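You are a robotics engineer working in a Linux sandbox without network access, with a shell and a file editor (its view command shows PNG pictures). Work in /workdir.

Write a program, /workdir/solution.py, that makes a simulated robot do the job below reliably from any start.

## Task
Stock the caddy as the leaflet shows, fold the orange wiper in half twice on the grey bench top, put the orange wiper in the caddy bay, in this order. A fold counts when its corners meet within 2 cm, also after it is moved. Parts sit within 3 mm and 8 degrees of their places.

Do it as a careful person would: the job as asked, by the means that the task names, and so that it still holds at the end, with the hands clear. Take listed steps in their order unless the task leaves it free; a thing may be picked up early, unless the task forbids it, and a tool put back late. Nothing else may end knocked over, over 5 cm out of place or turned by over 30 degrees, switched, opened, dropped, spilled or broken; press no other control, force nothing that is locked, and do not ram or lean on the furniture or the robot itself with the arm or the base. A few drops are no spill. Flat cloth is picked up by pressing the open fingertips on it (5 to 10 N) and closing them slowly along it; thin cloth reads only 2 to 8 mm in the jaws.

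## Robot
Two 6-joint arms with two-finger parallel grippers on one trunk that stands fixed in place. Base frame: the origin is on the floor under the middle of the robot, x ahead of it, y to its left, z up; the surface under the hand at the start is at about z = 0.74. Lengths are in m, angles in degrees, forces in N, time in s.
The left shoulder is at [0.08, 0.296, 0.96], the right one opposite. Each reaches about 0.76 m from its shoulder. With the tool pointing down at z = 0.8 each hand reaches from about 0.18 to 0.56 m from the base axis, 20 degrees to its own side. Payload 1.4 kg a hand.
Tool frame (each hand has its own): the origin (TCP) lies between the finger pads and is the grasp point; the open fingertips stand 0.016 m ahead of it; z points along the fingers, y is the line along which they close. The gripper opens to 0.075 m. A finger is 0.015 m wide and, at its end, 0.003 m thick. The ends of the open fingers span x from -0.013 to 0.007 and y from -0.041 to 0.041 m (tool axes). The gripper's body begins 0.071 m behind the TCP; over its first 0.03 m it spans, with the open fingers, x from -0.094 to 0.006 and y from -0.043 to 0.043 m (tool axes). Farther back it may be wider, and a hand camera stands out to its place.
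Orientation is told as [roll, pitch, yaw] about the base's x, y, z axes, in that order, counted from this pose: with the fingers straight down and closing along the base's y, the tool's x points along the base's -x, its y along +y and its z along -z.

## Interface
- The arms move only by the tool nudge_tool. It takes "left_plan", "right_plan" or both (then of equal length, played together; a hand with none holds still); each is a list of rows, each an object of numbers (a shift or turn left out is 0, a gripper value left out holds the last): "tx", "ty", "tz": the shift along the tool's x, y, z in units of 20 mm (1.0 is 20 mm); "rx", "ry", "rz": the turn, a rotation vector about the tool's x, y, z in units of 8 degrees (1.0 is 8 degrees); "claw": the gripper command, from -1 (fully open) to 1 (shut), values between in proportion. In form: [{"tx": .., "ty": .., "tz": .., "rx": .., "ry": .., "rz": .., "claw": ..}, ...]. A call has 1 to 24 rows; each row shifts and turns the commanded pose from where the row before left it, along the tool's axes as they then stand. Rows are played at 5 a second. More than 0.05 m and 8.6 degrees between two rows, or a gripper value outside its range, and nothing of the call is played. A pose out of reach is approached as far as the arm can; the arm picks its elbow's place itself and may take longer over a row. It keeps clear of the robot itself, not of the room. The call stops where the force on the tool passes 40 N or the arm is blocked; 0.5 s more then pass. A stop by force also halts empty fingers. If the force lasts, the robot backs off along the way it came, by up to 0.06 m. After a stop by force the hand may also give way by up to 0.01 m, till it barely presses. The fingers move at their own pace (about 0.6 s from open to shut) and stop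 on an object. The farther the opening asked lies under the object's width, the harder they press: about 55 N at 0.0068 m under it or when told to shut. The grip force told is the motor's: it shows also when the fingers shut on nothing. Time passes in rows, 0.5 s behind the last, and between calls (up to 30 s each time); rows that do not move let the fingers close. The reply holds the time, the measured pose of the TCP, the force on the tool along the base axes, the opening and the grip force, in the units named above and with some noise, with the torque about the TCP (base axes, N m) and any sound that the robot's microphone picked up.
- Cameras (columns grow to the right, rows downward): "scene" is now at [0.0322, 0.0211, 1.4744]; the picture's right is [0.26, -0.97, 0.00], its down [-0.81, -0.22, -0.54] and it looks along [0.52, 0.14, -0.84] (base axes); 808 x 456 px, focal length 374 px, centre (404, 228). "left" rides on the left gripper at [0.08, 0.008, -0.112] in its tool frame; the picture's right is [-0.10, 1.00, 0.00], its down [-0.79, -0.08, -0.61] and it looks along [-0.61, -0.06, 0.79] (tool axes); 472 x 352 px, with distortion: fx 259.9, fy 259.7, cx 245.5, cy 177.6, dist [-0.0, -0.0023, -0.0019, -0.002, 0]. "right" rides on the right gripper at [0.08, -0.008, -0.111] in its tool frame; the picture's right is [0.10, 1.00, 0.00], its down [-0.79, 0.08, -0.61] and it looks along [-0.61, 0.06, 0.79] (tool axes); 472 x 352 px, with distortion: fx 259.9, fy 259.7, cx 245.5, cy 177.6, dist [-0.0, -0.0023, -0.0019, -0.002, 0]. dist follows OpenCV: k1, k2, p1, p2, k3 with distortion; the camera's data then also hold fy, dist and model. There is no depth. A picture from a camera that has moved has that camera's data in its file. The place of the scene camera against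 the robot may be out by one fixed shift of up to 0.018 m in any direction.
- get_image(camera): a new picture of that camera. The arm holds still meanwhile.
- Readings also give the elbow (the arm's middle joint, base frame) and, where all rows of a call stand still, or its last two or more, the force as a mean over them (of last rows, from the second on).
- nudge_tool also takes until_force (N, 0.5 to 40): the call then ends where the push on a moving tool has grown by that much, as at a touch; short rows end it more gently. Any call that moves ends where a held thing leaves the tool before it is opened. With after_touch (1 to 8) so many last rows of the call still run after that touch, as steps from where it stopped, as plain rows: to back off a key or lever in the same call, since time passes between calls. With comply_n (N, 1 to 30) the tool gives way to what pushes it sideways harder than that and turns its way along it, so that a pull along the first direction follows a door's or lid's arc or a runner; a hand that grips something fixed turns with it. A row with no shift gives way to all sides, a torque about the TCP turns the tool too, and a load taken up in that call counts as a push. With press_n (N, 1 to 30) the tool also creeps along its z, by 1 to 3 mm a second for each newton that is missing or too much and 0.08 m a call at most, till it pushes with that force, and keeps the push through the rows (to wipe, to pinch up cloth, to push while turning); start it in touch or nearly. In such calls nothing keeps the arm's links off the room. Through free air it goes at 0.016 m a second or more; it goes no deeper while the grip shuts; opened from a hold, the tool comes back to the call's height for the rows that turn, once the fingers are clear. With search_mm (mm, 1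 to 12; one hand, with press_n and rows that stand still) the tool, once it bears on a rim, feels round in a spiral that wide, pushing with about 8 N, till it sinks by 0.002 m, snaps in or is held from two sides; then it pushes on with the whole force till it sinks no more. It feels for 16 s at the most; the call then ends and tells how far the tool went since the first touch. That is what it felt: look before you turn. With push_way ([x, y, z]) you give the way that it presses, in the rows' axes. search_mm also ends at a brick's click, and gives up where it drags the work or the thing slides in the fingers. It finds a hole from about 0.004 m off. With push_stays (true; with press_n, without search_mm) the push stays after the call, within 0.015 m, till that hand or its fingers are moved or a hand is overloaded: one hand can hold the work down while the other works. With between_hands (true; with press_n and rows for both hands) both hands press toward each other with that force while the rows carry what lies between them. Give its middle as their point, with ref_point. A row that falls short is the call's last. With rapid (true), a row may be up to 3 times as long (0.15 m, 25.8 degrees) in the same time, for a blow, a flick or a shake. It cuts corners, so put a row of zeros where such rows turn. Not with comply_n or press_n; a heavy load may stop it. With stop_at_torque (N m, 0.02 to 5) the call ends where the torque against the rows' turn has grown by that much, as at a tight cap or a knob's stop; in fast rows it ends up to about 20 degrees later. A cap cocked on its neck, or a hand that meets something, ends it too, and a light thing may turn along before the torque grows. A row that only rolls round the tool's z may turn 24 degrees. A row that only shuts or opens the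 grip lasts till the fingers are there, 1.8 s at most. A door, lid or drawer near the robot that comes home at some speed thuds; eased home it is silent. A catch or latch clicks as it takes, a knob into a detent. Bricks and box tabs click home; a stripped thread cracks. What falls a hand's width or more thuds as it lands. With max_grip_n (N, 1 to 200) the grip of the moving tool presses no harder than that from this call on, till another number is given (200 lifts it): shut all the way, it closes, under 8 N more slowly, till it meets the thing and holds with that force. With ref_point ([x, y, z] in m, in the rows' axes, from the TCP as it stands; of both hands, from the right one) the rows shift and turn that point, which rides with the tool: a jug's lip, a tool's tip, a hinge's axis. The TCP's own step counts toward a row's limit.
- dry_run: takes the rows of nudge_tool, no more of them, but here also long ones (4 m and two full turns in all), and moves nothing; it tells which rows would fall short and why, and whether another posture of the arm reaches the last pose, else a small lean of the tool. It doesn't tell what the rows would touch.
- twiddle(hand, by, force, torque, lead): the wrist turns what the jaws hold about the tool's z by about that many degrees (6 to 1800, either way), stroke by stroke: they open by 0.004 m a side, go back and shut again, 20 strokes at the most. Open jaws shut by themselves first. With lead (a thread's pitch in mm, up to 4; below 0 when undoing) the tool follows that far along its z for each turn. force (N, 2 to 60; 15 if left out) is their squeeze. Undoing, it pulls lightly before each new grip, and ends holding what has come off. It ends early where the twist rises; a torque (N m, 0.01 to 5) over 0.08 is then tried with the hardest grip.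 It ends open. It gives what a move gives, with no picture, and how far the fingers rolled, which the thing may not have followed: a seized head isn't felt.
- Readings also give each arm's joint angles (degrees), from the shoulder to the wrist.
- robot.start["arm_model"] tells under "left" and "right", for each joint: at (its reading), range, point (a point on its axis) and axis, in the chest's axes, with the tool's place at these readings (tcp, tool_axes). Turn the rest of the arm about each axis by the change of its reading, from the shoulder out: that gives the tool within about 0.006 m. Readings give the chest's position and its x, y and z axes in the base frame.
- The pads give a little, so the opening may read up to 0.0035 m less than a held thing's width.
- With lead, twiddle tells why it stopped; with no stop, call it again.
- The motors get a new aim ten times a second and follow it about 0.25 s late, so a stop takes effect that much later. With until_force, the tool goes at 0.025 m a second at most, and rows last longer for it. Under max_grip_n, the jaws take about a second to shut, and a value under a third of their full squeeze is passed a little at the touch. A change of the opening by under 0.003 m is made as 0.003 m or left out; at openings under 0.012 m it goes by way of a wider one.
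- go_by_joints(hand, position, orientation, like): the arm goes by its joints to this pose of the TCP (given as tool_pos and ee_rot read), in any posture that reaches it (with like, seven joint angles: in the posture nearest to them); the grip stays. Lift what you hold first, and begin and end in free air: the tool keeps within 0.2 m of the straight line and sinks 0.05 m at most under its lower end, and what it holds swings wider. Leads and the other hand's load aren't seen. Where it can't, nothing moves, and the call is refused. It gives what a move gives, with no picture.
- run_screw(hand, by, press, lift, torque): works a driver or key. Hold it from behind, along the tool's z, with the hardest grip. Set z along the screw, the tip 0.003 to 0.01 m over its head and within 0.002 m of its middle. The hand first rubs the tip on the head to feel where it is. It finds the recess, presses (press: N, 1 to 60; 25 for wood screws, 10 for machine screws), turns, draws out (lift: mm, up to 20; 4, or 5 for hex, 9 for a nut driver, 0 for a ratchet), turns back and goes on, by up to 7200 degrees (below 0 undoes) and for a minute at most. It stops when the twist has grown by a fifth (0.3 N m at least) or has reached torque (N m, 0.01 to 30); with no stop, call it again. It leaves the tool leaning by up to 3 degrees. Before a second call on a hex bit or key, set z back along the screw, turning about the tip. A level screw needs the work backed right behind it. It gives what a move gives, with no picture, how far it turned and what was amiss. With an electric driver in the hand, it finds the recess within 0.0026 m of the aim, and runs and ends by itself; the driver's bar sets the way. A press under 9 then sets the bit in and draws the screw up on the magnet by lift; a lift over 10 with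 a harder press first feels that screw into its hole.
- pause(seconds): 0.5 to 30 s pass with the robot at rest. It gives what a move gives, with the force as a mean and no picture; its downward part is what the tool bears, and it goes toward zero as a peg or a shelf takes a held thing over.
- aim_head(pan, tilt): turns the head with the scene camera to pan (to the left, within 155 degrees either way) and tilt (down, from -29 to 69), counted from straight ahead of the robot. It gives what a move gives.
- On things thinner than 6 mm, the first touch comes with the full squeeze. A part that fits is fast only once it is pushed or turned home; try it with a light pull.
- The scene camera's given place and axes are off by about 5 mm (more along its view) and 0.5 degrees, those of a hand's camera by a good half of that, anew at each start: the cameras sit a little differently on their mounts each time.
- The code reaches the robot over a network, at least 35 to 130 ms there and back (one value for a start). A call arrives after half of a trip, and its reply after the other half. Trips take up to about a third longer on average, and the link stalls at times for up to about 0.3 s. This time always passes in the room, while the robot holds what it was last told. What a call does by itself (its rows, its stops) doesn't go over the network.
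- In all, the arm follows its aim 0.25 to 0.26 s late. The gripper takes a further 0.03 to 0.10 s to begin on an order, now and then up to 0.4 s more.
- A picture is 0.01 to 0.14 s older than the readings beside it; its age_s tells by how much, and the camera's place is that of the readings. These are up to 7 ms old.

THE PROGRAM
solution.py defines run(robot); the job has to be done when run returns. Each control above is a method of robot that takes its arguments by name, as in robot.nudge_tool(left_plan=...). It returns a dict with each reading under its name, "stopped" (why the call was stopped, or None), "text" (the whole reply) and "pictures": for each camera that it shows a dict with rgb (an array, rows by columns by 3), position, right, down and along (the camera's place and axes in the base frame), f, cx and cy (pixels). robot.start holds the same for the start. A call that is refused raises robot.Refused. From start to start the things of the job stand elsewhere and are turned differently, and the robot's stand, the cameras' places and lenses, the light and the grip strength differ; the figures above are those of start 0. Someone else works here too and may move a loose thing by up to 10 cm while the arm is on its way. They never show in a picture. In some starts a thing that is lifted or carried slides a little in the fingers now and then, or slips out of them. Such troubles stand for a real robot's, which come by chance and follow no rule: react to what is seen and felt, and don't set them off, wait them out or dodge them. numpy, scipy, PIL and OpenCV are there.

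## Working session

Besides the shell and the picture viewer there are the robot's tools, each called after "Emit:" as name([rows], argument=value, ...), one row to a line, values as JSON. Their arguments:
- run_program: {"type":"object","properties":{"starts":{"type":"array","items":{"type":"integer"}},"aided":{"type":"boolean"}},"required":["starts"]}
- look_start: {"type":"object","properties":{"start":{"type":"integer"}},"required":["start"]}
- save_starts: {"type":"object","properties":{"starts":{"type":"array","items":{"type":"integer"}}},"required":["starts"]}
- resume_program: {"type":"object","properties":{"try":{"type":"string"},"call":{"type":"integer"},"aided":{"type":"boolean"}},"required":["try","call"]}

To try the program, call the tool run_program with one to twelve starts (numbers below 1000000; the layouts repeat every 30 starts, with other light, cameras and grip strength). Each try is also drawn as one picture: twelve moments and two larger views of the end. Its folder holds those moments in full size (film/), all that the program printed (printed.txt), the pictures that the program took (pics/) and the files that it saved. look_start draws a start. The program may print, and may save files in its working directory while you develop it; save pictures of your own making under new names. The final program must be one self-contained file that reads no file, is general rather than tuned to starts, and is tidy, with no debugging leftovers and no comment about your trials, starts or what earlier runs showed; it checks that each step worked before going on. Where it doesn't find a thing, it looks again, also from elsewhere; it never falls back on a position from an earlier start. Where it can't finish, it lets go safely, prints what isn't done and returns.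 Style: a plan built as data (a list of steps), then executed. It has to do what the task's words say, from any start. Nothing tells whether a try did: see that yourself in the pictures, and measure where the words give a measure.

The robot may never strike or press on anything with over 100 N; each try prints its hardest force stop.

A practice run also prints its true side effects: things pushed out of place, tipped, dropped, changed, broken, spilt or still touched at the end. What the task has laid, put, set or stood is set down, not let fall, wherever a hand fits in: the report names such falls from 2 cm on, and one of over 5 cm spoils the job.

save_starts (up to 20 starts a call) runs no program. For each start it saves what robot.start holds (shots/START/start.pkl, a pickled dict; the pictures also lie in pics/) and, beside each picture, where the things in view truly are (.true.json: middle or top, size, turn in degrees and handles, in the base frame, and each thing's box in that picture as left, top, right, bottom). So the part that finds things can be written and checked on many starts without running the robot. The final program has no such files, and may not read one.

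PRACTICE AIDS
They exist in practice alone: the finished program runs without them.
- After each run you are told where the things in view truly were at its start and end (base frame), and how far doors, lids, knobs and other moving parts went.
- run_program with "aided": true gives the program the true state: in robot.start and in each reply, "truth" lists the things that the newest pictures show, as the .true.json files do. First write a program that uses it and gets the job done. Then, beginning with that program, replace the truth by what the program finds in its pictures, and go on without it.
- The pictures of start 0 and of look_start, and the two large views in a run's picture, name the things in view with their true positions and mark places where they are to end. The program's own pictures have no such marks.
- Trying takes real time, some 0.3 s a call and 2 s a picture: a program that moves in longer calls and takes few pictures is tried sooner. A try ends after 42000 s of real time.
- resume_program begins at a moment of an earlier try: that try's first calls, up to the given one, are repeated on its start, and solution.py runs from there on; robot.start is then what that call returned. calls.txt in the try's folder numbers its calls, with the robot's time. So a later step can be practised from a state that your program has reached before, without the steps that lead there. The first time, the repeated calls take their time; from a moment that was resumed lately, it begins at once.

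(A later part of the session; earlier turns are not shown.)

```bash
cd /workdir/dev; for s in 26 0 2 22 6; do echo "== $s"; grep -a "RESULT" ../runs/197_start$s/log.txt | grep -a "fold1\|align\|fold2\|tidy\|stow\|free" | head -7 | sed 's/RESULT //' | tr '\n' ' '; echo; done; sed -n 1,199p src/40_room.py | grep -n "^def \|^class \|    def \|^[A-Z_, ]* =" ; awk '/^def travel/,/^def [a-su-z]/' src/40_room.py; awk '/^def follow\(/,/^def [a-eg-z]/' src/40_room.py; grep -n "^BAY\|^CADDY\|^DECK" src/*.py; awk '/^def tip_of/,/^def [b-su-z]/' src/*.py | head -20
```

```text
== 26
[408s c224 t315.3] free_the_hands True [1419s c358 t565.5] fold1 True [1687s c402 t622.0] align True [1780s c422 t651.1] fold2 True [1897s c444 t684.5] tidy True [2016s c464 t714.8] stow True [3706s c703 t1122.6] fold1 True 
== 0
[404s c223 t320.7] free_the_hands True [1063s c318 t496.2] fold1 True [1227s c343 t532.8] align False [1606s c408 t619.6] align True [1714s c430 t651.2] fold2 True [1834s c450 t682.0] tidy True [1957s c472 t715.6] stow True 
== 2
[377s c214 t292.1] free_the_hands True [1351s c350 t531.1] fold1 True [1754s c411 t612.4] align True [1872s c432 t642.1] fold2 False [3662s c703 t1146.2] fold1 True [4125s c787 t1254.7] align False [4603s c868 t1357.3] align True 
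== 22
[390s c216 t308.2] free_the_hands True [1644s c377 t616.7] fold1 True [2171s c459 t732.4] align True [2286s c478 t760.8] fold2 True [2499s c510 t813.8] tidy False [2511s c515 t826.5] tidy False [2522s c520 t839.0] tidy False 
== 6
[527s c291 t455.2] free_the_hands True [1281s c403 t659.8] fold1 True [1415s c428 t695.6] align True [1538s c448 t724.9] fold2 True [1796s c485 t783.8] tidy False [2156s c536 t860.8] tidy False [2690s c607 t962.7] tidy False 
4:ARM_BALLS = np.array([(0, 1 - s, s, 0, 0.045) for s in np.linspace(0, 1.06, 6)] + [(0, 0, 0.3, 0.7, 0.042)])
5:WRIST_MOTOR = 0.055, 0.03
6:TRUNK = (-0.3, -0.44, 0.825), (0.166, 0.44, 0.94)
8:LEAFLET_LEAN, LEAFLET_BOX = 35.0, ((0, -0.215, -0.02), (0.3, 0.215, 0.33))
9:TWEAKS = np.array(list(product(range(-70, 71, 10), range(-70, 71, 10), (-30, 0, 30))), float)
12:def other(hand):
16:def box_distance(points, low, high):
21:def arm_balls(hand, points, axes, opening):
31:def balls_at(hand, pose, opening=0.04):
35:def balls_apart(balls, others):
44:class Room:
62:    def shift_caddy(self, caddy):
66:    def floor(self, points):
72:    def distance(self, points, but=None):
81:    def clearance(self, balls, but=None):
88:def crowding(gaps, wanted):
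93:def plan_track(room, hand, wishes, others, opening, free_end, berth, stiffness):
127:def plan_tracks(rig, room, wishes, jaws, *how):
143:def follow(rig, room, wishes, free_end=True, stiffness=(1, 1, 1), **options):
157:def heading_for(hand, pose):
164:def turning(hand, start, end, share):
171:def tip_in(axes):
176:def tip_of(pose):
180:def at_tip(tip, axes):
184:def arch(hand, start, end, height, count=8):
192:def travel(rig, room, goals, height=BENCH_Z + 0.13, **options):
def travel(rig, room, goals, height=BENCH_Z + 0.13, **options):
    """Take hands to poses: over an arch of a height, or directly where they are close by."""
    gaps = np.array([gap(rig.arms[hand].pose, goal) for hand, goal in goals.items()])
    close_by = (gaps < (0.06, 50)).all()
    ways = {hand: arch(hand, rig.arms[hand].pose, goal, 0 if close_by else height, 3 if close_by else 8) for hand, goal in goals.items()}
    follow(rig, room, ways, free_end=False, **options)


def follow(rig, room, wishes, free_end=True, stiffness=(1, 1, 1), **options):
    """Take hands through wished poses; where the robot refuses a posture, go on with a wider berth."""
    for berth in (0.0, 0.015, 0.03):
        tracks = plan_tracks(rig, room, wishes, options.get("jaws", {}), free_end, berth, stiffness)
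        stopped = rig.move(tracks, **options)
        if stopped != "out of reach":
            break
        done = np.argmin(sum(cdist([tip_of(pose) for pose in way], [tip_of(rig.arms[hand].pose)])
                             for hand, way in wishes.items()))
        wishes = {hand: way[done:] for hand, way in wishes.items()}
    if stopped or max(gap(rig.arms[hand].pose, track[-1])[0] for hand, track in tracks.items()) > 0.045:
        raise Trouble(f"a move was cut short ({stopped or 'out of reach'})")


def heading_for(hand, pose):
src/25_things.py:3:CADDY_HALF = np.array([0.15, 0.10])
src/25_things.py:4:BAY_Z, DECK_Z, RIM_Z = BENCH_Z + 0.004, BENCH_Z + 0.023, BENCH_Z + 0.024
src/25_things.py:5:BAY_MIDDLE, BAY_HALF = np.array([-0.05, 0.0, 0.0]), 0.096
def tip_of(pose):
    return pose[:3, 3] + tip_in(pose[:3, :3])


def at_tip(tip, axes):
    return pose_of(tip - tip_in(axes), axes)


def arch(hand, start, end, height, count=8):
    """Wished poses that rise to a height, cross over and come down."""
    first, last = tip_of(start), tip_of(end)
    tops = [at_height(tip, max(tip[2], height)) for tip in (first, last)]
    shares = np.linspace(0, 1, count - 1)
    return [at_tip(tops[0] + share * (tops[1] - tops[0]), turning(hand, start, end, share)) for share in shares] + [end]


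def travel(rig, room, goals, height=BENCH_Z + 0.13, **options):
    """Take hands to poses: over an arch of a height, or directly where they are close by."""
    gaps = np.array([gap(rig.arms[hand].pose, goal) for hand, goal in goals.items()])
    close_by = (gaps < (0.06, 50)).all()
```

```bash
cd /workdir/dev; cat > xlib.py <<'E'
def stroke(rig,room,hand,start,end,height,weight=0,opening=0.0,heading=None,roll=0,tag='stroke',step=0.008,look=True):
    way=unit(at_height(end-start,0)); z=room.floor(start)+height
    if heading is None: heading=wrapped(heading_of(way)-90); heading=heading if abs(heading)<=90 else wrapped(heading+180)
    axes=rolled(tool_axes(heading,0),roll); a,b=at_height(start,z),at_height(end,z)
    travel(rig,room,{hand:at_tip(a+0.04*UP,axes)},jaws={hand:opening})
    n=max(int(np.linalg.norm(b-a)/step),2)
    if weight:
        touch_down(rig,{hand:at_tip(a,axes)},{hand:weight}); t0=tips(rig)[hand]; ST('touched')
        rig.press({hand:[at_tip(p,axes) for p in line(a,b,n)]},{hand:[weight*(0.5*way-UP)]*n}); t1=tips(rig)[hand]
        lift_off(rig,{hand:weight},0.045)
    else:
        rig.settle({hand:at_tip(a,axes)},within=0.0015,step=0.02); t0=tips(rig)[hand]; ST('touched')
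        rig.move({hand:[at_tip(b,axes)]},step=step,touching=True); t1=tips(rig)[hand]
        rig.shift({hand:0.045*UP})
    dbg('ST tips',fmt(t0-a),fmt(t1-b))
    if look: rig.look(hand)
    ST(tag+f' v{_D.n-1}')
def pin(rig,room,hand,point,weight=5.0,heading=40,lean=25):
    pose=at_tip(at_height(point,room.floor(point)+0.004),tool_axes(heading,lean))
    travel(rig,room,{hand:shifted(pose,0.04*UP)},jaws={hand:0.02}); touch_down(rig,{hand:pose},{hand:weight}); ST('pinned')
def TC(): return W('_')[_D.ids]
def begin(robot,ids):
    rig,caddy=dev_setup(robot,False); rig.look('scene'); room=dev_room(caddy,rig.arms); _D.ids=ids; _D.tag='x'; return rig,room
E
cat > x1.py <<'E'
def run(robot):
    rig,room=begin(robot,IDS); o=look_over(rig,room); hem=Hem.near(o); c=hem.corners['left']; w=hem.ways('left')
    P=lambda a,b: c+np.array([a,b])/1e3@w
    stroke(rig,room,'left',P(12,65),P(12,-8),0.009,tag='brush9')
    stroke(rig,room,'left',P(45,45),P(-5,-5),0.007,tag='diag7')
    stroke(rig,room,'left',P(12,65),P(12,-8),0.005,tag='brush5')
    stroke(rig,room,'left',P(20,20),P(10,20),0.004,2,heading=0,tag='drag-x10',step=0.003)
    stroke(rig,room,'left',P(15,20),P(15,10),0.004,2,heading=0,tag='drag+y10',step=0.003)
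    stroke(rig,room,'left',P(10,10),P(25,10),0.004,2,heading=0,tag='drag+x15',step=0.003)
    stroke(rig,room,'left',P(20,10),P(20,25),0.004,2,heading=0,tag='drag-y15',step=0.003)
    pin(rig,room,'right',P(115,120))
    stroke(rig,room,'left',P(50,50),P(-5,-5),0.004,1.5,tag='iron',heading=20)
    lift_off(rig,{'right':5.0},0.04)
    look_over(rig,room)
E
cat > X2.sh <<'E'
#!/bin/bash
# X2.sh template RUN call [args]
cd /workdir/dev; cat xlib.py $1 > tmpl.py; python3 X.py tmpl.py "${4:-None}" $2 $3
E
cat > T.sh <<'E'
#!/bin/bash
R=$(ls -d /workdir/runs/*_start* | tail -1); [ -n "$1" ] && R=/workdir/runs/$1; grep -a "ST \|TROUBLE\|Error\|line \|closed \[\|CRASH" $R/log.txt | grep -av "wiper closed" | sed 's/^\[[0-9]*s c\([0-9]*\) t[0-9.]*\] \(ST \)\?/c\1 /' | cut -c1-${2:-120}
E
chmod +x X2.sh T.sh; ./X2.sh x1.py 197_start0 430
```

```text
(no output)
```

Emit:
resume_program(try="197_start0", call=430, aided=true)

```text
start 0: the program ran to its end; ended at 717 s after 51 calls; force stops 0; side effects: none; picture: runs/198_start0/film.png
truly, at the start (base frame, m): spirit bottle middle [0.304, 0.44, 0.778], turned 89.0 degrees; grease pot middle [0.709, 0.355, 0.764], turned -65.0 degrees; polish bottle middle [0.298, 0.344, 0.774], turned 88.0 degrees; swab tube middle [0.407, 0.429, 0.78], turned 78.0 degrees; brass brush middle [0.587, 0.288, 0.781], turned -69.0 degrees; go gauge middle [0.465, 0.403, 0.773], turned -94.0 degrees; loupe middle [0.537, 0.34, 0.761], turned -34.0 degrees; no-go gauge middle [0.393, 0.343, 0.773], turned -64.0 degrees; bristle brush middle [0.352, 0.333, 0.781], turned -68.0 degrees; orange wiper middle [0.424, -0.151, 0.764], its own corners [[0.425, -0.152, 0.741], [0.429, -0.251, 0.747], [0.478, -0.137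, 0.753], [0.371, -0.069, 0.741]], 18% lying open; grey bench top top [0.598, -0.06, 0.74], turned -90.0 degrees; caddy bay top [0.398, 0.155, 0.744], turned -90.0 degrees; care caddy middle [0.448, 0.155, 0.752], turned -90.0 degrees
truly, at the end (base frame, m): oil bottle middle [0.57, 0.229, 0.788], turned -162.0 degrees; spirit bottle middle [0.57, 0.193, 0.781], turned -37.0 degrees; grease pot middle [0.569, 0.155, 0.768], turned -11.0 degrees; polish bottle middle [0.57, 0.117, 0.778], turned -40.0 degrees; go gauge middle [0.521, 0.191, 0.776], turned -177.0 degrees; loupe middle [0.52, 0.154, 0.765], turned -46.0 degrees; no-go gauge middle [0.522, 0.117, 0.777], turned -89.0 degrees; bristle brush middle [0.521, 0.082, 0.785], turned -93.0 degrees; orange wiper middle [0.358, -0.038, 0.745], its own corners [[0.332, 0.044, 0.741], [0.322, 0.05, 0.766], [0.319, 0.054, 0.741], [0.325, 0.049, 0.742]], 27% lying open; caddy bay top [0.398, 0.155, 0.744], turned -90.0 degrees; care caddy middle [0.448, 0.155, 0.752], turned -90.0 degrees; leaflet middle [0.758, 0.01, 0.873], turned -88.0 degrees
```

```bash
cd /workdir/dev; ./T.sh
```

```text
c2 x (-6,-3,4) (1,-6,6) (3,-29,30) all 42
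c4 touched (-6,-3,4) (1,-6,6) (3,-29,30) all 42
c6 tips (-0,-1,-1) (-2,1,-1)
c7 brush9 v2 (-6,-2,3) (2,-1,4) (-4,-12,20) all 24
c11 touched (-6,-2,2) (2,0,4) (-5,-11,18) all 22
c13 tips (-3,3,-3) (-1,0,0)
c14 diag7 v3 (-9,-1,1) (-14,12,0) (-27,5,13) all 30
c18 touched (-9,-2,0) (-14,12,0) (-27,4,12) all 30
c20 tips (-2,1,-1) (5,-5,-1)
c21 brush5 v4 (-3,8,1) (-11,11,1) (3,11,27) all 30
c24 touched (-3,8,1) (-11,11,1) (3,11,27) all 30
c26 tips (-1,1,-2) (-1,-1,-1)
c27 drag-x10 v5 (-7,8,1) (-13,11,0) (-2,11,28) all 30
c32 touched (-7,8,1) (-13,11,0) (-3,11,28) all 30
c34 tips (-2,1,-2) (-1,0,-1)
c35 drag+y10 v6 (-7,7,1) (-15,10,0) (-2,10,28) all 31
c40 touched (-7,7,1) (-15,10,0) (-2,10,28) all 31
c42 tips (-1,2,-1) (2,-1,-1)
c43 drag+x15 v7 (-6,7,1) (-13,10,0) (-2,10,26) all 28
c48 touched (-6,7,1) (-13,10,0) (-1,10,27) all 30
c50 tips (0,3,-1) (2,1,-1)
c51 drag-y15 v8 (-7,5,1) (-13,10,0) (-10,6,25) all 28
  File "solution.py", line 3169, in run
  File "solution.py", line 3162, in run
  File "solution.py", line 3148, in pin
  File "solution.py", line 1324, in travel
  File "solution.py", line 1273, in follow
  File "solution.py", line 1266, in plan_tracks
```

```bash
cd /workdir/dev; tail -3 ../runs/198_start0/log.txt; python3 full.py 3 1.0 197_start0:117 198_start0:1,2,3,4,5,6,7,8
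```

```text
    raise Trouble("there is no free way for the arms")
<run_path>.Trouble: there is no free way for the arms
```

View /workdir/view/v.png

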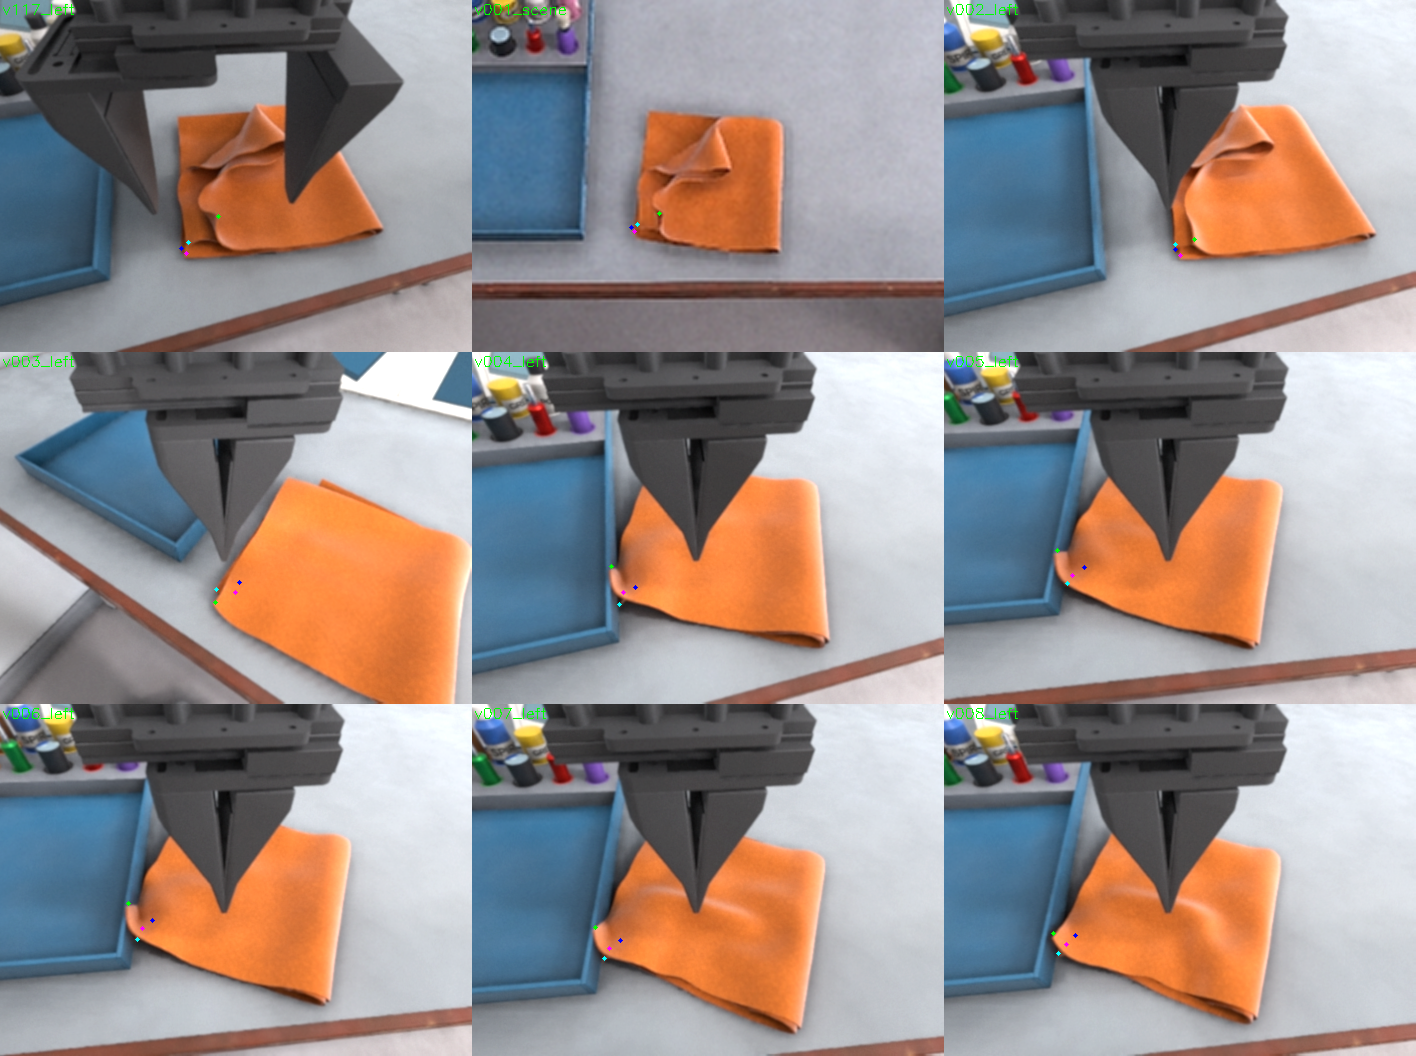

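```bash
cd /workdir/dev; python3 st2.py 147 stow | cut -c1-250; ./T.sh 145_start* 2>/dev/null | tail -5; ./T.sh $(cd ../runs; ls -d 140_*) | tail -5; f=$(ls -d ../runs/147_* | head -1)/solution.py; awk '/^def stow_wiper/,/^# -+ the job/' $f | grep -v "^$"; grep "^GATHERS" $f;  python3 st2.py 170 stow | cut -c1-330 | sed 's/| stage[^|]*//; s/| v[0-9]* [^|]*//'
```

```text
1 o0.0041 | hang (-15,11,25) (-16,12,45) (-6,32,71) =78 | down (-17,-14,16) (-18,-30,12) (-1,-56,28) =63 | stow (-17,-13,15) (-18,-29,12) (-3,-56,28) =63
10 o0.0032 | hang (-10,5,3) (4,31,17) (-5,6,42) =43 | down (-7,5,9) (21,-10,12) (-16,-33,10) =44 | stow (-7,5,9) (21,-10,12) (-16,-34,11) =44
15 o0.0031 | hang (2,3,11) (13,8,35) (-5,21,67) =70 | down (3,-4,-1) (14,-22,-5) (-1,-52,5) =52 | stow (3,-4,-1) (14,-21,-5) (-3,-52,5) =52
2 o0.0106 | hang (-19,8,5) (-9,2,44) (-12,3,61) =62 | down (-10,40,13) (-4,4,7) (-13,-10,9) =50 | stow (-10,40,12) (-4,5,8) (-13,-13,7) =53
25 o0.003 | hang (-24,26,9) (-21,36,36) (-17,36,43) =59 | down (4,2,8) (8,-20,8) (12,-27,12) =32 | stow (4,3,8) (8,-20,8) (11,-27,12) =32
4 o0.004 | hang (-24,26,10) (-30,12,35) (-25,32,76) =86 | down (-20,-3,0) (-29,-29,5) (-3,-60,8) =61 | stow (-20,-3,0) (-29,-29,5) (-3,-59,8) =60
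6 o0.0065 | hang (0,9,5) (-15,11,14) (-5,39,30) =49 | down (-2,18,-6) (-18,11,-6) (-9,11,20) =28 | stow (-2,17,-6) (-19,12,-6) (-11,11,18) =26
7 o0.0044 | hang (-14,-1,-3) (3,18,28) (18,23,59) =74 | down (-32,2,5) (-24,-19,9) (1,-31,5) =47 | stow (-26,5,5) (-22,-16,10) (3,-28,5) =44
c15 closed [0.0022, 0.003]
c34 closed [0.002, 0.002]
c55 closed [0.0022]
c81 closed [0.002]
c102 closed [0.0035]
c12 closed [0.0019, 0.0023]
c29 closed [0.0023]
c51 closed [0.0034]
def stow_wiper(rig, room, outline):
    """Hang the folded cloth from its second crease and lay it out in the bay, from left to right."""
    edge = Hem.near(outline, -90)
    axes, gap = take_right_edge(rig, room, outline, edge.length / 2 - 0.01, 4)
    place = Hem.running(at_height(carry(room.caddy, BAY_MIDDLE + [-edge.length / 2, -0.045, 0]), BAY_Z), heading_of(room.caddy[:3, 0]), edge.length)
    axes = {"right": rolled(turn_about_z(heading_of(place.along) - heading_of(edge.along))[:3, :3] @ axes, 35)}
    track = place.corners["left"] + gap * place.along + np.array(INTO_BAY) @ [place.inward, UP]
    carry_wiper(rig, room, {"right": track[0]}, axes, stiffness=hinged(place.along))
    rig.look('scene'); rig.look('right'); W('hanging'); ST('hang')  #dbg
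    lead_wiper(rig, room, {"right": track[1:]}, axes, stiffness=hinged(place.along), step=0.02)
    slip_off(rig, 0.04)
    room.lowest = {}
# ---- dev only
import pickle as _pk, time as _time, os as _os
np.set_printoptions(precision=4, suppress=True, linewidth=200)
class _D: n=0; t0=_time.time(); truth={}; calls=0; time=0; on=True; last=None; tag=''
def dbg(*a):
    if _D.on: print(f'[{_time.time()-_D.t0:.0f}s c{_D.calls} t{_D.time}]',*a,file=open('log.txt','a'))
    else: print(*a)
def dbg_move(rig,hand,reply,options):
    arm=rig.arms[hand]
    print(f'c{_D.calls} t{reply["time"]}',hand,'at',arm.point,'off',np.round((arm.read[:3,3]-pose_at(hand,arm.aim)[:3,3])*1e3,1),np.round(arm.angles-arm.aim,2),'F',arm.force,'open',arm.opening,options,reply['stopped'],
          [l for l in reply['text'].split('\n') if not l.startswith(('left_','right_','time:','chest','head pan')) and 'joints allow' not in l],file=open('moves.txt','a'))
def dbg_view(rig,camera,view):
    view.n=_D.n; d=dict(vars(view)); d['rgb']=np.clip(np.round(view.rgb),0,255).astype(np.uint8)
    view.n=_D.n
    _pk.dump(dict(view=d,cam=camera,truth=_D.truth,calls=_D.calls),open(f'v{_D.n:03d}_{camera}.pkl','wb')); _D.n+=1
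def dbg_save(name,**k):
    if _D.on: _pk.dump(k,open(f's{_D.n:03d}_{name}.pkl','wb'))
def dbg_img(name,im):
    if _D.on: cv2.imwrite(f'i{_D.n:03d}_{name}.png',np.clip(im,0,255).astype(np.uint8)[...,::-1])
class Rec:
    def __init__(s,r):
        s._r=r; s.start=r.start; s.Refused=r.Refused; s._t(r.start)
    def _t(s,rep):
        _D.last=rep; _D.time=rep.get('time',_D.time)
        _D.truth={**_D.truth,**{t['name']:t for t in rep.get('truth') or []}}
    def __getattr__(s,n):
        def f(**k):
            rep=getattr(s._r,n)(**k); _D.calls+=1; s._t(rep); return rep
        return f
def load_view(f):
    d=_pk.load(open(f,'rb')); v=View.__new__(View); v.arms_in_view=[]; vars(v).update(d['view']); v.rgb=v.rgb.astype(np.float32); v.truth=d['truth']; v.cam=d['cam']; v.calls=d['calls']; v.n=f[-14:]
    if int(f.split('/')[-2].split('_')[0])<=136 and v.tool is not None: v.pose=shifted(v.pose,-0.001*UP); v.tool=shifted(v.tool,-0.001*UP)
    return v
def start_sig(robot):
    p=robot.start['pictures']; return tuple(np.round(np.r_[p['scene']['position'],robot.start['head pan, tilt']],3).tolist())
def dev_setup(robot,park=True):
    rig=Rig(robot); sig=start_sig(robot) if 'left' in robot.start.get('pictures',{}) else None
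    if park:
        rig.swing({h:park_pose(h) for h in SIDE}); rig.take(robot.aim_head(pan=0,tilt=57))
    if sig in _CAL or (sig is None and _USE):
        c=_CAL[sig or _USE]
        for h,a in rig.arms.items(): a.errors,a.camera_error=map(np.array,c['arms'][h])
        rig.scene_error=np.array(c['scene']); caddy=np.array(c['caddy'])
    else:
        view=rig.look('scene'); seen=find_caddy(view)
        caddy=calibrate(rig,find_room(view,rig.arms))
        rig.scene_error=fit_scene_camera(view,caddy,seen)
    dbg_save('cal',sig=sig,caddy=caddy,arms={h:(a.errors,a.camera_error) for h,a in rig.arms.items()},scene=rig.scene_error)
    _D.caddy=caddy
    return rig,caddy
def mine(points): return np.array(points)
def W(tag=''):
    if 'orange wiper' not in _D.truth: return
    w=_D.truth['orange wiper']; c=mine(w['own_corners']); tag=='_' or dbg('wiper',tag,np.round(c,3).tolist(),w['lies_open'],w['top_z'],'sides',np.round(np.linalg.norm(c-np.roll(c,1,0),axis=1),3)); return c
def dev_room(caddy,arms=None):
    cx,cy=caddy[:2,3]
    lx,ly=_D.truth['leaflet']['centre'][:2] if 'leaflet' in _D.truth else (cx+0.35,cy-0.08)
    return Room(arms or {h:Arm(h) for h in SIDE},caddy,cx-0.19,cy+0.385,pose_of([lx,ly,BENCH_Z])@turn_about_z(_D.truth['leaflet']['yaw']+90 if 'leaflet' in _D.truth else 0)@small_motion([-0.097,0,0,0,np.radians(LEAFLET_LEAN),0]),{**{k:Part(k,at_height(carry(caddy,k.socket),BAY_Z)) for k in KINDS},**{k.name:Part(k,at_height(_D.truth[k.name]['centre'],BENCH_Z)) for k in KINDS if k.name in _D.truth}})
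def FE(tag):
    c=W(tag)
    if c is None: return
    d=lambda i,j:np.linalg.norm(c[i]-c[j]); dbg(tag,'fold1 err',np.round(min([d(0,1),d(2,3)],[d(0,3),d(1,2)],key=max),4),'all',round(max(d(i,j) for i in range(4) for j in range(i)),4))
def survey(rig,tag):
    o=Outline(rig.look('scene')); dbg('#',tag,round(o.area,4)); dbg('tips',[(np.round(c.point[:2],3).tolist(),round(c.angle),c.lengths.tolist(),round(float(c.blunt),3)) for c in o.corners]); FE('# '+tag); return o
def SE(tag):
    c=W(tag)
    if c is None: return
    pairs=min([(0,1),(3,2)],[(0,3),(1,2)],key=lambda ps:max(np.linalg.norm(c[i]-c[j]) for i,j in ps))
    u=unit(at_height(c[list(pairs[0])].mean(0)-c[list(pairs[1])].mean(0),0)); u*=np.sign(u[0]); w=np.cross(u,UP)
    dbg('strip errors (along, out)',[(np.round(c[i,:2],3).tolist(),np.round(1e3*np.array([(c[i]-c[j])@u,(c[i]-c[j])@w,c[i,2]-c[j,2]])).tolist()) for i,j in pairs])
def true_of(room,kind):
    t=_D.truth.get(kind.name); c=_D.truth.get('care caddy')
    if not t or not c: return None
    M=getattr(_D,'M',None)
    if M is None: M=_D.M=_D.caddy@np.linalg.inv(caddy_pose(*c['centre'][:2],c['yaw']+90))
    return carry(M,t['centre']),t['tilt']
def dbg_part(tag,view,room,part,*a):
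    t=true_of(room,part.kind)
    dbg(tag,getattr(view,'n',''),part.kind.name,np.round(a,2),*(() if t is None else ('err',np.round(1e3*(part.middle-t[0]),1),'tilt',round(part.tilt,1),t[1])))
def dbg_sink(tag,rig,room,seat):
    a=rig.arms['left']; p=room.held.moved(a.pose); t=true_of(room,seat.kind); fw=unit(np.cross(UP,a.pose[:3,1]))*-1; R=np.array([fw,np.cross(UP,fw),UP])
    dbg(tag,seat.kind.name[:6],'est',np.round(1e3*R@(p.foot-seat.foot),1),*(() if t is None else ('true',np.round(1e3*R@(t[0]-seat.kind.seat(_D.caddy).middle),1),'tilt',t[1])),'F',np.round(R@a.force,1),'lean',round(np.degrees(np.arccos(-a.pose[2,2]))))
def order_corners(c):
    """ids of the true corners: L1 L2 R2 R1, from the flat cloth"""
    near=np.argsort(c[:,0])[:2]; far=np.argsort(c[:,0])[2:]; nl,nr=sorted(near,key=lambda k:-c[k,1]); fl,fr=sorted(far,key=lambda k:-c[k,1]); _D.ids=[fl,nl,nr,fr]
def fmt(p): return '('+','.join(f'{1e3*x:.0f}' for x in p)+')'
def ST(tag):
    c=W('_')
    if c is None or not hasattr(_D,'ids'): return
    c=c[_D.ids]
    if np.linalg.norm(c[0]-c[3])>0.2: dbg('ST',tag,'L',fmt(c[1]-c[0]),'R',fmt(c[2]-c[3]))
    else: dbg('ST',tag,*[fmt(p) for p in c[1:]-c[0]],'all',round(1e3*pdist(c).max()))
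def dbg_plies(hem,z,tops,shifts,worst,room):
    c=W('_'); n=_D.n-len(tops)
    if c is None or not hasattr(_D,'ids'): dbg('PLIES',n,round(1e3*worst),{h:fmt(s[:2]) for h,s in shifts.items()}); return
    c=c[_D.ids]; T={'left':c[1],'right':c[2]} if len(tops)==2 else {'left':c[3]}; L={'left':c[0],'right':c[3]}
    dbg('PLIES',n,'worst',round(1e3*worst),*[f'{h[0]}: shift {fmt(shifts[h][:2])} toperr {fmt((tops[h]-T[h])[:2])} lowerr {fmt((room.lowest[h]-L[h])[:2])}' for h in tops]); ST('look')
    dbg_save('plies',hem={h:at_height(p,z) for h,p in hem.corners.items()},lower=L,top=T,all=c,z=z,views={h:n+k for k,h in enumerate(tops)})
_CAL={(0.036, 0.015, 1.477, 10.2, 55.6): {'start': 10, 'caddy': [[0.999987, -0.00509, 0.0, 0.497389], [0.00509, 0.999987, 0.0, 0.053742], [0.0, 0.0, 1.0, 0.0], [0.0, 0.0, 0.0, 1.0]], 'scene': [[0.999996, -0.002264, 0.0016, 0.002073], [0.002253, 0.999974, 0.006811, 0.008379], [-0.001615, -0.006807, 0.999976, 9.9e-05], [0.0, 0.0, 0.0, 1.0]], 'arms': {'left': ([0.047173, 0.160024, 0.04262, -2.461104, -0.114947, -1.012607, -0.013391, 0.000244, 3.1e-05, 0.000513, -0.016478, -1e-06], [[0.999993, -0.001788, 0.003161, 0.000194], [0.001795, 0.999996, -0.002089, -0.00028], [-0.003158, 0.002094, 0.999993, -0.005351], [0.0, 0.0, 0.0, 1.0]]), 'right': ([0.015604, -0.138868, 0.158656, -2.501613, -0.83147, -3.185577, -0.011519, -0.000445, -0.002164, 0.000446, -0.016989, 0.0], [[1.0, 0.000432, 0.000673, 0.003491], [-0.000435, 0.999993, 0.003668, -0.00106], [-0.000671, -0.003668, 0.999993, 0.003773], [0.0, 0.0, 0.0, 1.0]])}}, (0.025, 0.02, 1.468, 15.8, 62.6): {'start': 25, 'caddy': [[0.999996, -0.00277, 0.0, 0.347579], [0.00277, 0.999996, 0.0, 0.054598], [0.0, 0.0, 1.0, 0.0], [0.0, 0.0, 0.0, 1.0]], 'scene': [[0.999995, -0.001355, 0.002868, 0.007331], [0.001346, 0.999994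, 0.003073, 0.006849], [-0.002872, -0.003069, 0.999991, -0.004829], [0.0, 0.0, 0.0, 1.0]], 'arms': {'left': ([0.141539, -0.010112, 0.58502, -3.904799, 0.977157, -1.078148, -0.016626, -0.002123, 0.001816, -0.002999, -0.015984, -3e-06], [[0.999997, -0.000923, 0.002387, -0.000493], [0.000934, 0.999988, -0.00481, -0.001353], [-0.002383, 0.004813, 0.999986, -0.004972], [0.0, 0.0, 0.0, 1.0]]), 'right': ([-0.008513, 0.147474, 0.43048, 3.111375, -2.002551, -3.018995, 0.013732, -0.003652, -0.003842, -0.000443, -0.016569, -0.0], [[0.999998, 0.0018, 0.000813, -0.000174], [-0.001801, 0.999997, 0.001482, 0.000412], [-0.00081, -0.001483, 0.999999, -0.002349], [0.0, 0.0, 0.0, 1.0]])}}, (0.029, 0.015, 1.47, 11.3, 60.4): {'start': 22, 'caddy': [[0.999995, -0.003113, 0.0, 0.396647], [0.003113, 0.999995, 0.0, 0.054933], [0.0, 0.0, 1.0, 0.0], [0.0, 0.0, 0.0, 1.0]], 'scene': [[0.999987, 0.005028, 0.000911, 0.007206], [-0.005029, 0.999986, 0.001749, 0.010844], [-0.000903, -0.001754, 0.999998, -0.007826], [0.0, 0.0, 0.0, 1.0]], 'arms': {'left': ([0.184948, -0.136056, -0.062455, -0.715129, 0.433474, 1.373379, -0.007033, 0.000738, -0.002135, -0.002132, -0.010729, -3e-06], [[0.999996, -0.002283, 0.001761, -0.003029], [0.00228, 0.999996, 0.001438, -0.003088], [-0.001765, -0.001434, 0.999997, -0.001455], [0.0, 0.0, 0.0, 1.0]]), 'right': ([-0.221491, 0.429384, -0.187139, -0.087352, -1.624735, -0.512447, -0.002077, -0.002377, -0.000714, -0.004223, -0.016034, -4e-06], [[0.999996, 0.002319, -0.001753, 0.000115], [-0.002316, 0.999996, 0.001885, 0.001143], [0.001757, -0.001881, 0.999997, 0.002082], [0.0, 0.0, 0.0, 1.0]])}}, (0.026, 0.018, 1.468, 13.9, 62.3): {'start': 15, 'caddy': [[0.999999, -0.001363, 0.0, 0.447981], [0.001363, 0.999999, 0.0, 0.054919], [0.0, 0.0, 1.0, 0.0], [0.0, 0.0, 0.0, 1.0]], 'scene':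 [[0.999999, -0.001597, -0.000434, -0.006385], [0.001598, 0.999995, 0.002574, 0.005057], [0.00043, -0.002574, 0.999997, -0.000878], [0.0, 0.0, 0.0, 1.0]], 'arms': {'left': ([0.157095, 0.250083, 0.328572, 1.586262, 2.060271, 2.845643, 0.005042, -0.003043, -0.00132, -0.001983, -0.015848, -3e-06], [[0.999979, 0.004623, -0.004526, -0.000636], [-0.004621, 0.999989, 0.000381, 0.000662], [0.004527, -0.00036, 0.99999, 0.005774], [0.0, 0.0, 0.0, 1.0]]), 'right': ([-0.00965, 0.135181, 0.034262, 1.672627, -0.390771, 0.954125, 0.005935, -0.001605, -0.001814, -0.001938, -0.012386, -0.0], [[0.999998, 0.001031, -0.001423, -0.001497], [-0.001028, 0.999997, 0.002232, 0.000804], [0.001425, -0.002231, 0.999996, 0.001888], [0.0, 0.0, 0.0, 1.0]])}}, (0.034, 0.002, 1.473, 1.5, 58.3): {'start': 5, 'caddy': [[0.999996, -0.002985, 0.0, 0.44583], [0.002985, 0.999996, 0.0, 0.204974], [0.0, 0.0, 1.0, 0.0], [0.0, 0.0, 0.0, 1.0]], 'scene': [[0.999988, -0.004935, 0.00034, 0.001128], [0.004933, 0.999967, 0.006381, -0.000787], [-0.000371, -0.006379, 0.99998, 0.000227], [0.0, 0.0, 0.0, 1.0]], 'arms': {'left': ([-0.341648, 0.211366, -0.022873, 1.240551, -0.940187, 2.116163, 0.001006, 0.002143, -0.002418, 0.000512, -0.016608, 6e-06], [[0.999997, -0.000119, 0.002281, -0.001264], [0.000116, 0.999999, 0.00118, 0.000792], [-0.002281, -0.00118, 0.999997, -0.00331], [0.0, 0.0, 0.0, 1.0]]), 'right': ([-0.510747, 0.286313, 0.147036, -0.684107, -3.224946, -0.430048, -0.00274, -0.005647, -0.000686, -0.002593, -0.01409, -8e-06], [[0.999999, 0.000515, 0.001299, 0.000117], [-0.000518, 0.999997, 0.002484, 0.004265], [-0.001297, -0.002484, 0.999996, 0.004029], [0.0, 0.0, 0.0, 1.0]])}}, (0.032, 0.014, 1.473, 9.9, 58.5): {'start': 6, 'caddy': [[1.0, 0.000223, 0.0, 0.497542], [-0.000223, 1.0, 0.0, 0.156468], [0.0, 0.0, 1.0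, 0.0], [0.0, 0.0, 0.0, 1.0]], 'scene': [[0.999994, 0.002523, 0.002299, 0.008231], [-0.002526, 0.999996, 0.00123, -0.004168], [-0.002296, -0.001236, 0.999997, -0.004891], [0.0, 0.0, 0.0, 1.0]], 'arms': {'left': ([0.254744, 0.027507, 0.141501, 0.45688, 1.521527, 1.520335, -3e-06, -0.001306, -0.003665, -0.005306, -0.018054, -5e-06], [[0.999996, -0.001956, 0.002232, 0.00083], [0.001947, 0.999991, 0.003854, -0.000614], [-0.002239, -0.00385, 0.99999, 0.006538], [0.0, 0.0, 0.0, 1.0]]), 'right': ([0.245498, 0.429192, -0.108353, 0.476616, 1.330055, 0.727038, -0.001133, 0.002204, -0.001691, -0.001648, -0.015474, 4e-06], [[1.0, -0.000699, 0.000355, 0.000869], [0.000697, 0.999995, 0.003154, -0.001497], [-0.000357, -0.003153, 0.999995, 0.002116], [0.0, 0.0, 0.0, 1.0]])}}, (0.032, 0.021, 1.474, 15.1, 57.5): {'start': 0, 'caddy': [[0.999995, 0.003147, 0.0, 0.44741], [-0.003147, 0.999995, 0.0, 0.155428], [0.0, 0.0, 1.0, 0.0], [0.0, 0.0, 0.0, 1.0]], 'scene': [[0.999928, -0.010611, 0.005623, 0.010145], [0.01059, 0.999937, 0.003795, 0.004723], [-0.005663, -0.003735, 0.999977, -0.00718], [0.0, 0.0, 0.0, 1.0]], 'arms': {'left': ([0.022207, -0.056959, 0.325467, 1.10749, -0.077428, -5.75442, 0.004205, -0.003223, -0.002698, 0.000437, -0.013943, -0.0], [[0.999992, 0.001979, -0.003579, -0.00054], [-0.001967, 0.999993, 0.003332, 0.001718], [0.003586, -0.003325, 0.999988, -0.002163], [0.0, 0.0, 0.0, 1.0]]), 'right': ([0.64483, -0.082516, -0.450537, -0.166369, 2.725827, -1.67236, -0.006574, 0.005319, -0.005308, -0.001036, -0.014584, 9e-06], [[0.999997, 0.000256, -0.002337, -0.000486], [-0.000242, 0.999981, 0.006139, 0.001937], [0.002339, -0.006139, 0.999978, -0.001661], [0.0, 0.0, 0.0, 1.0]])}}, (0.015, 0.028, 1.462, 24.8, 66.6): {'start': 1, 'caddy': [[0.999991, 0.004253, 0.0, 0.398175], [-0.004253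, 0.999991, 0.0, 0.106009], [0.0, 0.0, 1.0, 0.0], [0.0, 0.0, 0.0, 1.0]], 'scene': [[0.999999, 0.000357, 0.001539, 0.007013], [-0.000369, 0.999969, 0.007841, 0.004632], [-0.001536, -0.007841, 0.999968, 0.000995], [0.0, 0.0, 0.0, 1.0]], 'arms': {'left': ([-0.404434, 0.220719, 0.561961, -1.404264, -2.853447, -0.498338, -0.003152, 0.006152, -0.001697, -0.000145, -0.023979, 6e-06], [[0.999992, -0.002695, 0.003038, 0.000431], [0.002696, 0.999996, -0.000297, 0.002073], [-0.003037, 0.000306, 0.999995, 0.002497], [0.0, 0.0, 0.0, 1.0]]), 'right': ([0.180224, 0.280021, -0.173975, -1.3591, 1.73786, -0.97111, -0.011112, 0.004738, -0.001619, -0.001645, -0.01473, 3e-06], [[0.999998, 0.001099, -0.00143, -0.003108], [-0.001095, 0.999994, 0.003237, -0.00093], [0.001434, -0.003235, 0.999994, -0.000178], [0.0, 0.0, 0.0, 1.0]])}}, (0.042, -0.014, 1.484, -8.9, 51.1): {'start': 2, 'caddy': [[0.999997, -0.002346, 0.0, 0.446754], [0.002346, 0.999997, 0.0, 0.054549], [0.0, 0.0, 1.0, 0.0], [0.0, 0.0, 0.0, 1.0]], 'scene': [[1.0, 0.000292, -0.000386, -0.001227], [-0.000291, 0.999996, 0.002788, 0.005018], [0.000387, -0.002788, 0.999996, -0.003421], [0.0, 0.0, 0.0, 1.0]], 'arms': {'left': ([-0.033178, -0.057751, -0.247208, 1.189275, -0.392044, 0.429094, 0.001056, 0.000963, -0.003057, -0.000117, -0.010251, 1e-06], [[0.999997, -0.002401, -0.000982, 0.001435], [0.002404, 0.999991, 0.003527, 0.001301], [0.000973, -0.003529, 0.999993, 0.004258], [0.0, 0.0, 0.0, 1.0]]), 'right': ([-0.09929, 0.134711, -0.293202, 0.922218, -0.901751, -0.819545, 0.000259, -0.001094, -0.003298, -0.001017, -0.011049, -2e-06], [[1.0, -0.000208, 0.000597, -0.000457], [0.000208, 1.0, -0.000894, 0.003457], [-0.000597, 0.000894, 0.999999, -0.004805], [0.0, 0.0, 0.0, 1.0]])}}, (0.037, 0.007, 1.476, 4.9, 56.1): {'start': 3, 'caddy': [[0.999996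, 0.00296, 0.0, 0.49727], [-0.00296, 0.999996, 0.0, 0.104438], [0.0, 0.0, 1.0, 0.0], [0.0, 0.0, 0.0, 1.0]], 'scene': [[0.999988, -0.0043, 0.002404, 0.001667], [0.004276, 0.999943, 0.009741, 0.01031], [-0.002446, -0.00973, 0.99995, -0.002942], [0.0, 0.0, 0.0, 1.0]], 'arms': {'left': ([-0.086227, 0.342523, 0.454319, -1.749422, -0.820129, 3.483075, -0.007285, 0.004475, 0.000503, 0.001298, -0.021107, 2e-06], [[0.999994, -0.000212, 0.003401, 0.00053], [0.000198, 0.999991, 0.00417, -0.001777], [-0.003402, -0.00417, 0.999986, -0.002005], [0.0, 0.0, 0.0, 1.0]]), 'right': ([0.12189, 0.414056, -0.102524, 2.5916, 0.448079, 2.597986, 0.008021, -0.001066, -0.003747, -0.001545, -0.016995, 2e-06], [[0.999993, -0.00202, 0.003163, 0.000234], [0.002008, 0.99999, 0.003982, 0.001325], [-0.003171, -0.003976, 0.999987, -0.00169], [0.0, 0.0, 0.0, 1.0]])}}, (0.03, 0.002, 1.47, 1.2, 61.0): {'start': 4, 'caddy': [[0.999995, -0.003052, 0.0, 0.446973], [0.003052, 0.999995, 0.0, 0.105135], [0.0, 0.0, 1.0, 0.0], [0.0, 0.0, 0.0, 1.0]], 'scene': [[0.999996, -0.002646, -0.000909, -0.010836], [0.002649, 0.999991, 0.003427, 0.00673], [0.0009, -0.003429, 0.999994, -0.012374], [0.0, 0.0, 0.0, 1.0]], 'arms': {'left': ([0.058326, 0.101507, 0.568336, -1.375599, 0.858894, 2.363264, -0.0065, -0.0004, -0.000783, 0.000455, -0.019782, -1e-06], [[0.999996, -0.002704, -9.6e-05, 0.001025], [0.002703, 0.999996, -0.001115, 0.001304], [9.9e-05, 0.001115, 0.999999, 0.002134], [0.0, 0.0, 0.0, 1.0]]), 'right': ([-0.073299, 0.087713, 0.182404, -1.119934, -0.868615, 1.313845, -0.004543, -0.003197, 0.000775, -0.003093, -0.011038, -1e-06], [[0.999992, 0.002295, -0.003368, 0.00093], [-0.002271, 0.999974, 0.006875, -0.000519], [0.003384, -0.006867, 0.999971, 0.000196], [0.0, 0.0, 0.0, 1.0]])}}, (0.036, -0.0, 1.476, -0.2, 56.4): {'start':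 7, 'caddy': [[1.0, -0.000547, 0.0, 0.446912], [0.000547, 1.0, 0.0, 0.205316], [0.0, 0.0, 1.0, 0.0], [0.0, 0.0, 0.0, 1.0]], 'scene': [[0.999954, -0.009395, 0.001798, -0.00032], [0.009383, 0.999932, 0.006912, 0.005898], [-0.001863, -0.006895, 0.999974, -0.00812], [0.0, 0.0, 0.0, 1.0]], 'arms': {'left': ([0.021778, -0.12419, 0.026444, -0.11343, 0.038552, -1.514141, -0.002498, -9.1e-05, -0.000318, -0.00053, -0.007859, -0.0], [[0.999999, 0.000203, 0.001458, 0.001349], [-0.000205, 0.999999, 0.001476, 0.002651], [-0.001458, -0.001477, 0.999998, -0.001275], [0.0, 0.0, 0.0, 1.0]]), 'right': ([0.303074, -0.072195, 0.335715, 1.626545, 0.926584, -0.820861, 0.006803, 0.000582, 0.000352, 0.002123, -0.004435, 5e-06], [[0.999994, 0.002795, -0.002182, 0.002533], [-0.002795, 0.999996, -0.000116, 0.001527], [0.002182, 0.000123, 0.999998, 0.000872], [0.0, 0.0, 0.0, 1.0]])}}}
_USE=(0.025, 0.02, 1.468, 15.8, 62.6)
def fold_first_(rig,room,o):
    order_corners(W('flat')); fold_first(rig,room,o)
STEPS=[('spread',spread_wiper,lies_flat),('fold1',fold_first_,partial(lies_halved,within=0.045)),('align',partial(match_corners,hands=SIDE,plies=2),lies_halved),
 ('fold2',fold_second,partial(lies_quartered,within=0.045)),('tidy',partial(match_corners,hands=['left'],plies=4),lies_quartered),('stow',stow_wiper,partial(lies_in_bay,within=0.04)),('bay',partial(match_corners,hands=['left'],plies=4),lies_in_bay)]
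def cloth_loop(rig,room,index,until,steps=99,strict=False):
    o=survey(rig,'start')
    while _D.time<until and steps:
        name,do,check=STEPS[index]; steps-=1
        try:
            do(rig,room,o); park(rig,room); ok=True
        except Exception as e:
            import traceback
            if not isinstance(e,Trouble): dbg('CRASH',traceback.format_exc())
            dbg('TROUBLE',name,e); let_go(rig,room); ok=False
        o=survey(rig,name)
        if index: ST(name)
        good=ok and bool(check(room,o))
        dbg('RESULT',room.goes[-1].replace(' ','') if name=='spread' else name,good)
        if strict and not good and name!='spread': return
        lenient=name in('align','tidy','bay') and STEPS[index-1][2](room,o)
        index=index+1 if good or lenient else index if not ok and name in('fold1','fold2','stow') and STEPS[index-1][2](room,o) else 0
        if index==0 and name!='spread': room.goes.clear()
        if index==len(STEPS):
            dbg('DONE'); index=0; room.goes.clear()
            if strict: return
def layout_of(robot):
    return _CAL.get(start_sig(robot),{}).get('start')
def run(robot):
    n=layout_of(robot); rig,caddy=dev_setup(robot); parts,until=((),620)
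    if n in parts or n is None:
        room=find_room(rig.look('scene'),rig.arms); room.caddy=caddy; parts_loop(rig,room,until)
        park(rig,room); rig.shift({'left':0*UP},max_grip_n=200)
    else: room=dev_room(caddy,rig.arms)
    cloth_loop(rig,room,0,until)
_run=run
def run(robot):
    try: _run(Rec(robot))
    except Exception:
        import traceback; dbg(traceback.format_exc()[-900:])
1 taking (1,-2,2) (2,8,3) (4,-4,6) =13 | o0.0061 | closed (-1,1,6) (3,-1,10) (1,-2,45) =45 | down (-2,1,5) (3,1,10) (2,8,45) =46 | stow (5,-4,14) (-2,4,15) (-1,-1,29) =29 | patted (6,-2,3) (-6,5,0) (1,4,4) =14 | stow (6,-2,3) (-6,5,0) (1,4,4) =14
10 taking (3,-6,2) (-15,-8,4) (-8,-4,5) =18 | o0.0067 | closed (3,1,0) (-11,1,5) (-7,4,8) =15 | down (3,1,1) (-10,3,6) (-6,5,8) =14 | stow (-1,0,1) (-17,12,6) (-17,18,16) =29 | patted (2,-2,-7) (-13,14,-4) (-16,24,2) =33 | stow (2,-2,-7) (-13,14,-4) (-16,24,2) =3
10 taking (-5,-3,1) (-6,9,-1) (8,-2,6) =19 | o0.0065 | closed (-3,6,5) (-4,5,17) (4,7,20) =22 | down (-4,7,4) (-5,7,17) (3,8,19) =21 | stow (-7,0,1) (-13,6,6) (0,12,21) =24 | patted (-7,3,1) (-14,7,0) (0,11,10) =18 | stow (-7,3,1) (-14,7,0) (0,11,10) =18
15 taking (-9,-3,0) (-21,2,4) (-16,-20,12) =28 | o0.0046 | closed (-7,1,1) (-19,12,11) (-13,4,31) =34 | down (-7,1,1) (-18,13,10) (-12,7,32) =35 | stow (-7,0,0) (-21,12,2) (-18,-5,28) =34 | patted (-7,4,0) (-20,17,0) (-20,0,14) =26 | stow (-7,4,0) (-20,17,0
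2 taking (-4,0,4) (-11,7,8) (8,-13,30) =35 | o0.0068 | closed (1,11,5) (5,19,17) (3,9,44) =45 | down (0,12,2) (3,22,13) (2,19,42) =46 | stow (-1,9,2) (-2,26,2) (-6,23,16) =29 | patted (-6,11,4) (-8,26,2) (-8,26,12) =30 | stow (-6,11,4) (-8,26,2) (-8,26,12) =30
22 taking (-17,21,0) (-11,-3,5) (-18,23,4) =29 | o0.0076 | closed (-4,5,7) (-8,7,20) (-4,5,17) =23 | down (-6,6,7) (-10,10,19) (-5,9,16) =24 | stow (-1,21,0) (-8,16,6) (-1,36,16) =39 | patted (-6,20,1) (-8,18,3) (-3,31,6) =32 | stow (-6,20,1) (-8,18,3) (-3,31
25 taking (3,-6,10) (19,11,6) (16,-16,14) =28 | o0.0062 | closed (0,10,-4) (6,-2,-10) (11,3,27) =38 | down (-2,9,-5) (3,-3,-11) (20,6,21) =37 | stow (-2,13,3) (15,30,-3) (15,-12,35) =57 | patted (2,18,4) (23,37,-4) (19,-4,28) =52 | stow (2,18,4) (23,37,-4) (19,
25 taking (8,3,9) (-6,-6,9) (-6,-12,13) =21 | o0.0049 | closed (3,-6,9) (-7,9,14) (-7,-11,41) =43 | down (5,-6,8) (-5,8,15) (7,-9,41) =43 | stow (13,1,12) (-2,11,17) (-2,4,32) =32 | patted (11,8,3) (-6,9,6) (-8,8,14) =22 | stow (11,8,3) (-6,9,6) (-8,8,14) =22
3 taking (-4,1,6) (-2,-7,12) (3,-15,11) =19 | o0.0048 | closed (-10,7,17) (-8,9,17) (-2,7,21) =22 | down (-11,9,15) (-9,11,14) (-3,10,19) =22 | stow (-7,11,19) (-8,16,16) (-1,12,24) =27 | patted (-5,20,4) (-7,22,5) (3,21,5) =24 | stow (-5,20,4) (-7,22,5) 
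8 taking (3,-4,-14) (63,-45,-10) (1,-7,-9) =78 | o0.0042 | closed (16,-11,9) (59,-18,-3) (-3,-18,26) =68 | down (17,-7,10) (61,-17,2) (-2,-10,28) =69 | stow (10,-7,3) (76,-25,5) (0,-21,14) =80 | patted (7,-8,3) (78,-26,7) (0,-21,15) =83 | stow (7,-8,3) (78,
9 taking (1,-2,2) (-7,-11,8) (-5,-18,9) =21 | o0.0066 | closed (-2,-1,25) (-9,5,34) (-13,4,39) =41 | down (-1,1,25) (-9,9,32) (-13,8,39) =42 | stow (-2,0,2) (-9,4,13) (-9,3,16) =19 | patted (-3,-1,1) (-10,2,4) (-10,1,6) =12 | stow (-3,-1,1) (-10,2,4) (-10,
9 taking (3,5,3) (1,-1,5) (-2,-11,10) =18 | o0.0051 | closed (4,-1,9) (3,4,17) (5,6,42) =43 | down (4,2,10) (2,6,18) (5,11,42) =44 | stow (3,14,0) (-1,16,8) (0,14,23) =27 | patted (6,12,0) (1,11,1) (-3,4,9) =15 | stow (6,12,0) (1,11,1) (-3,4,9) =15
```

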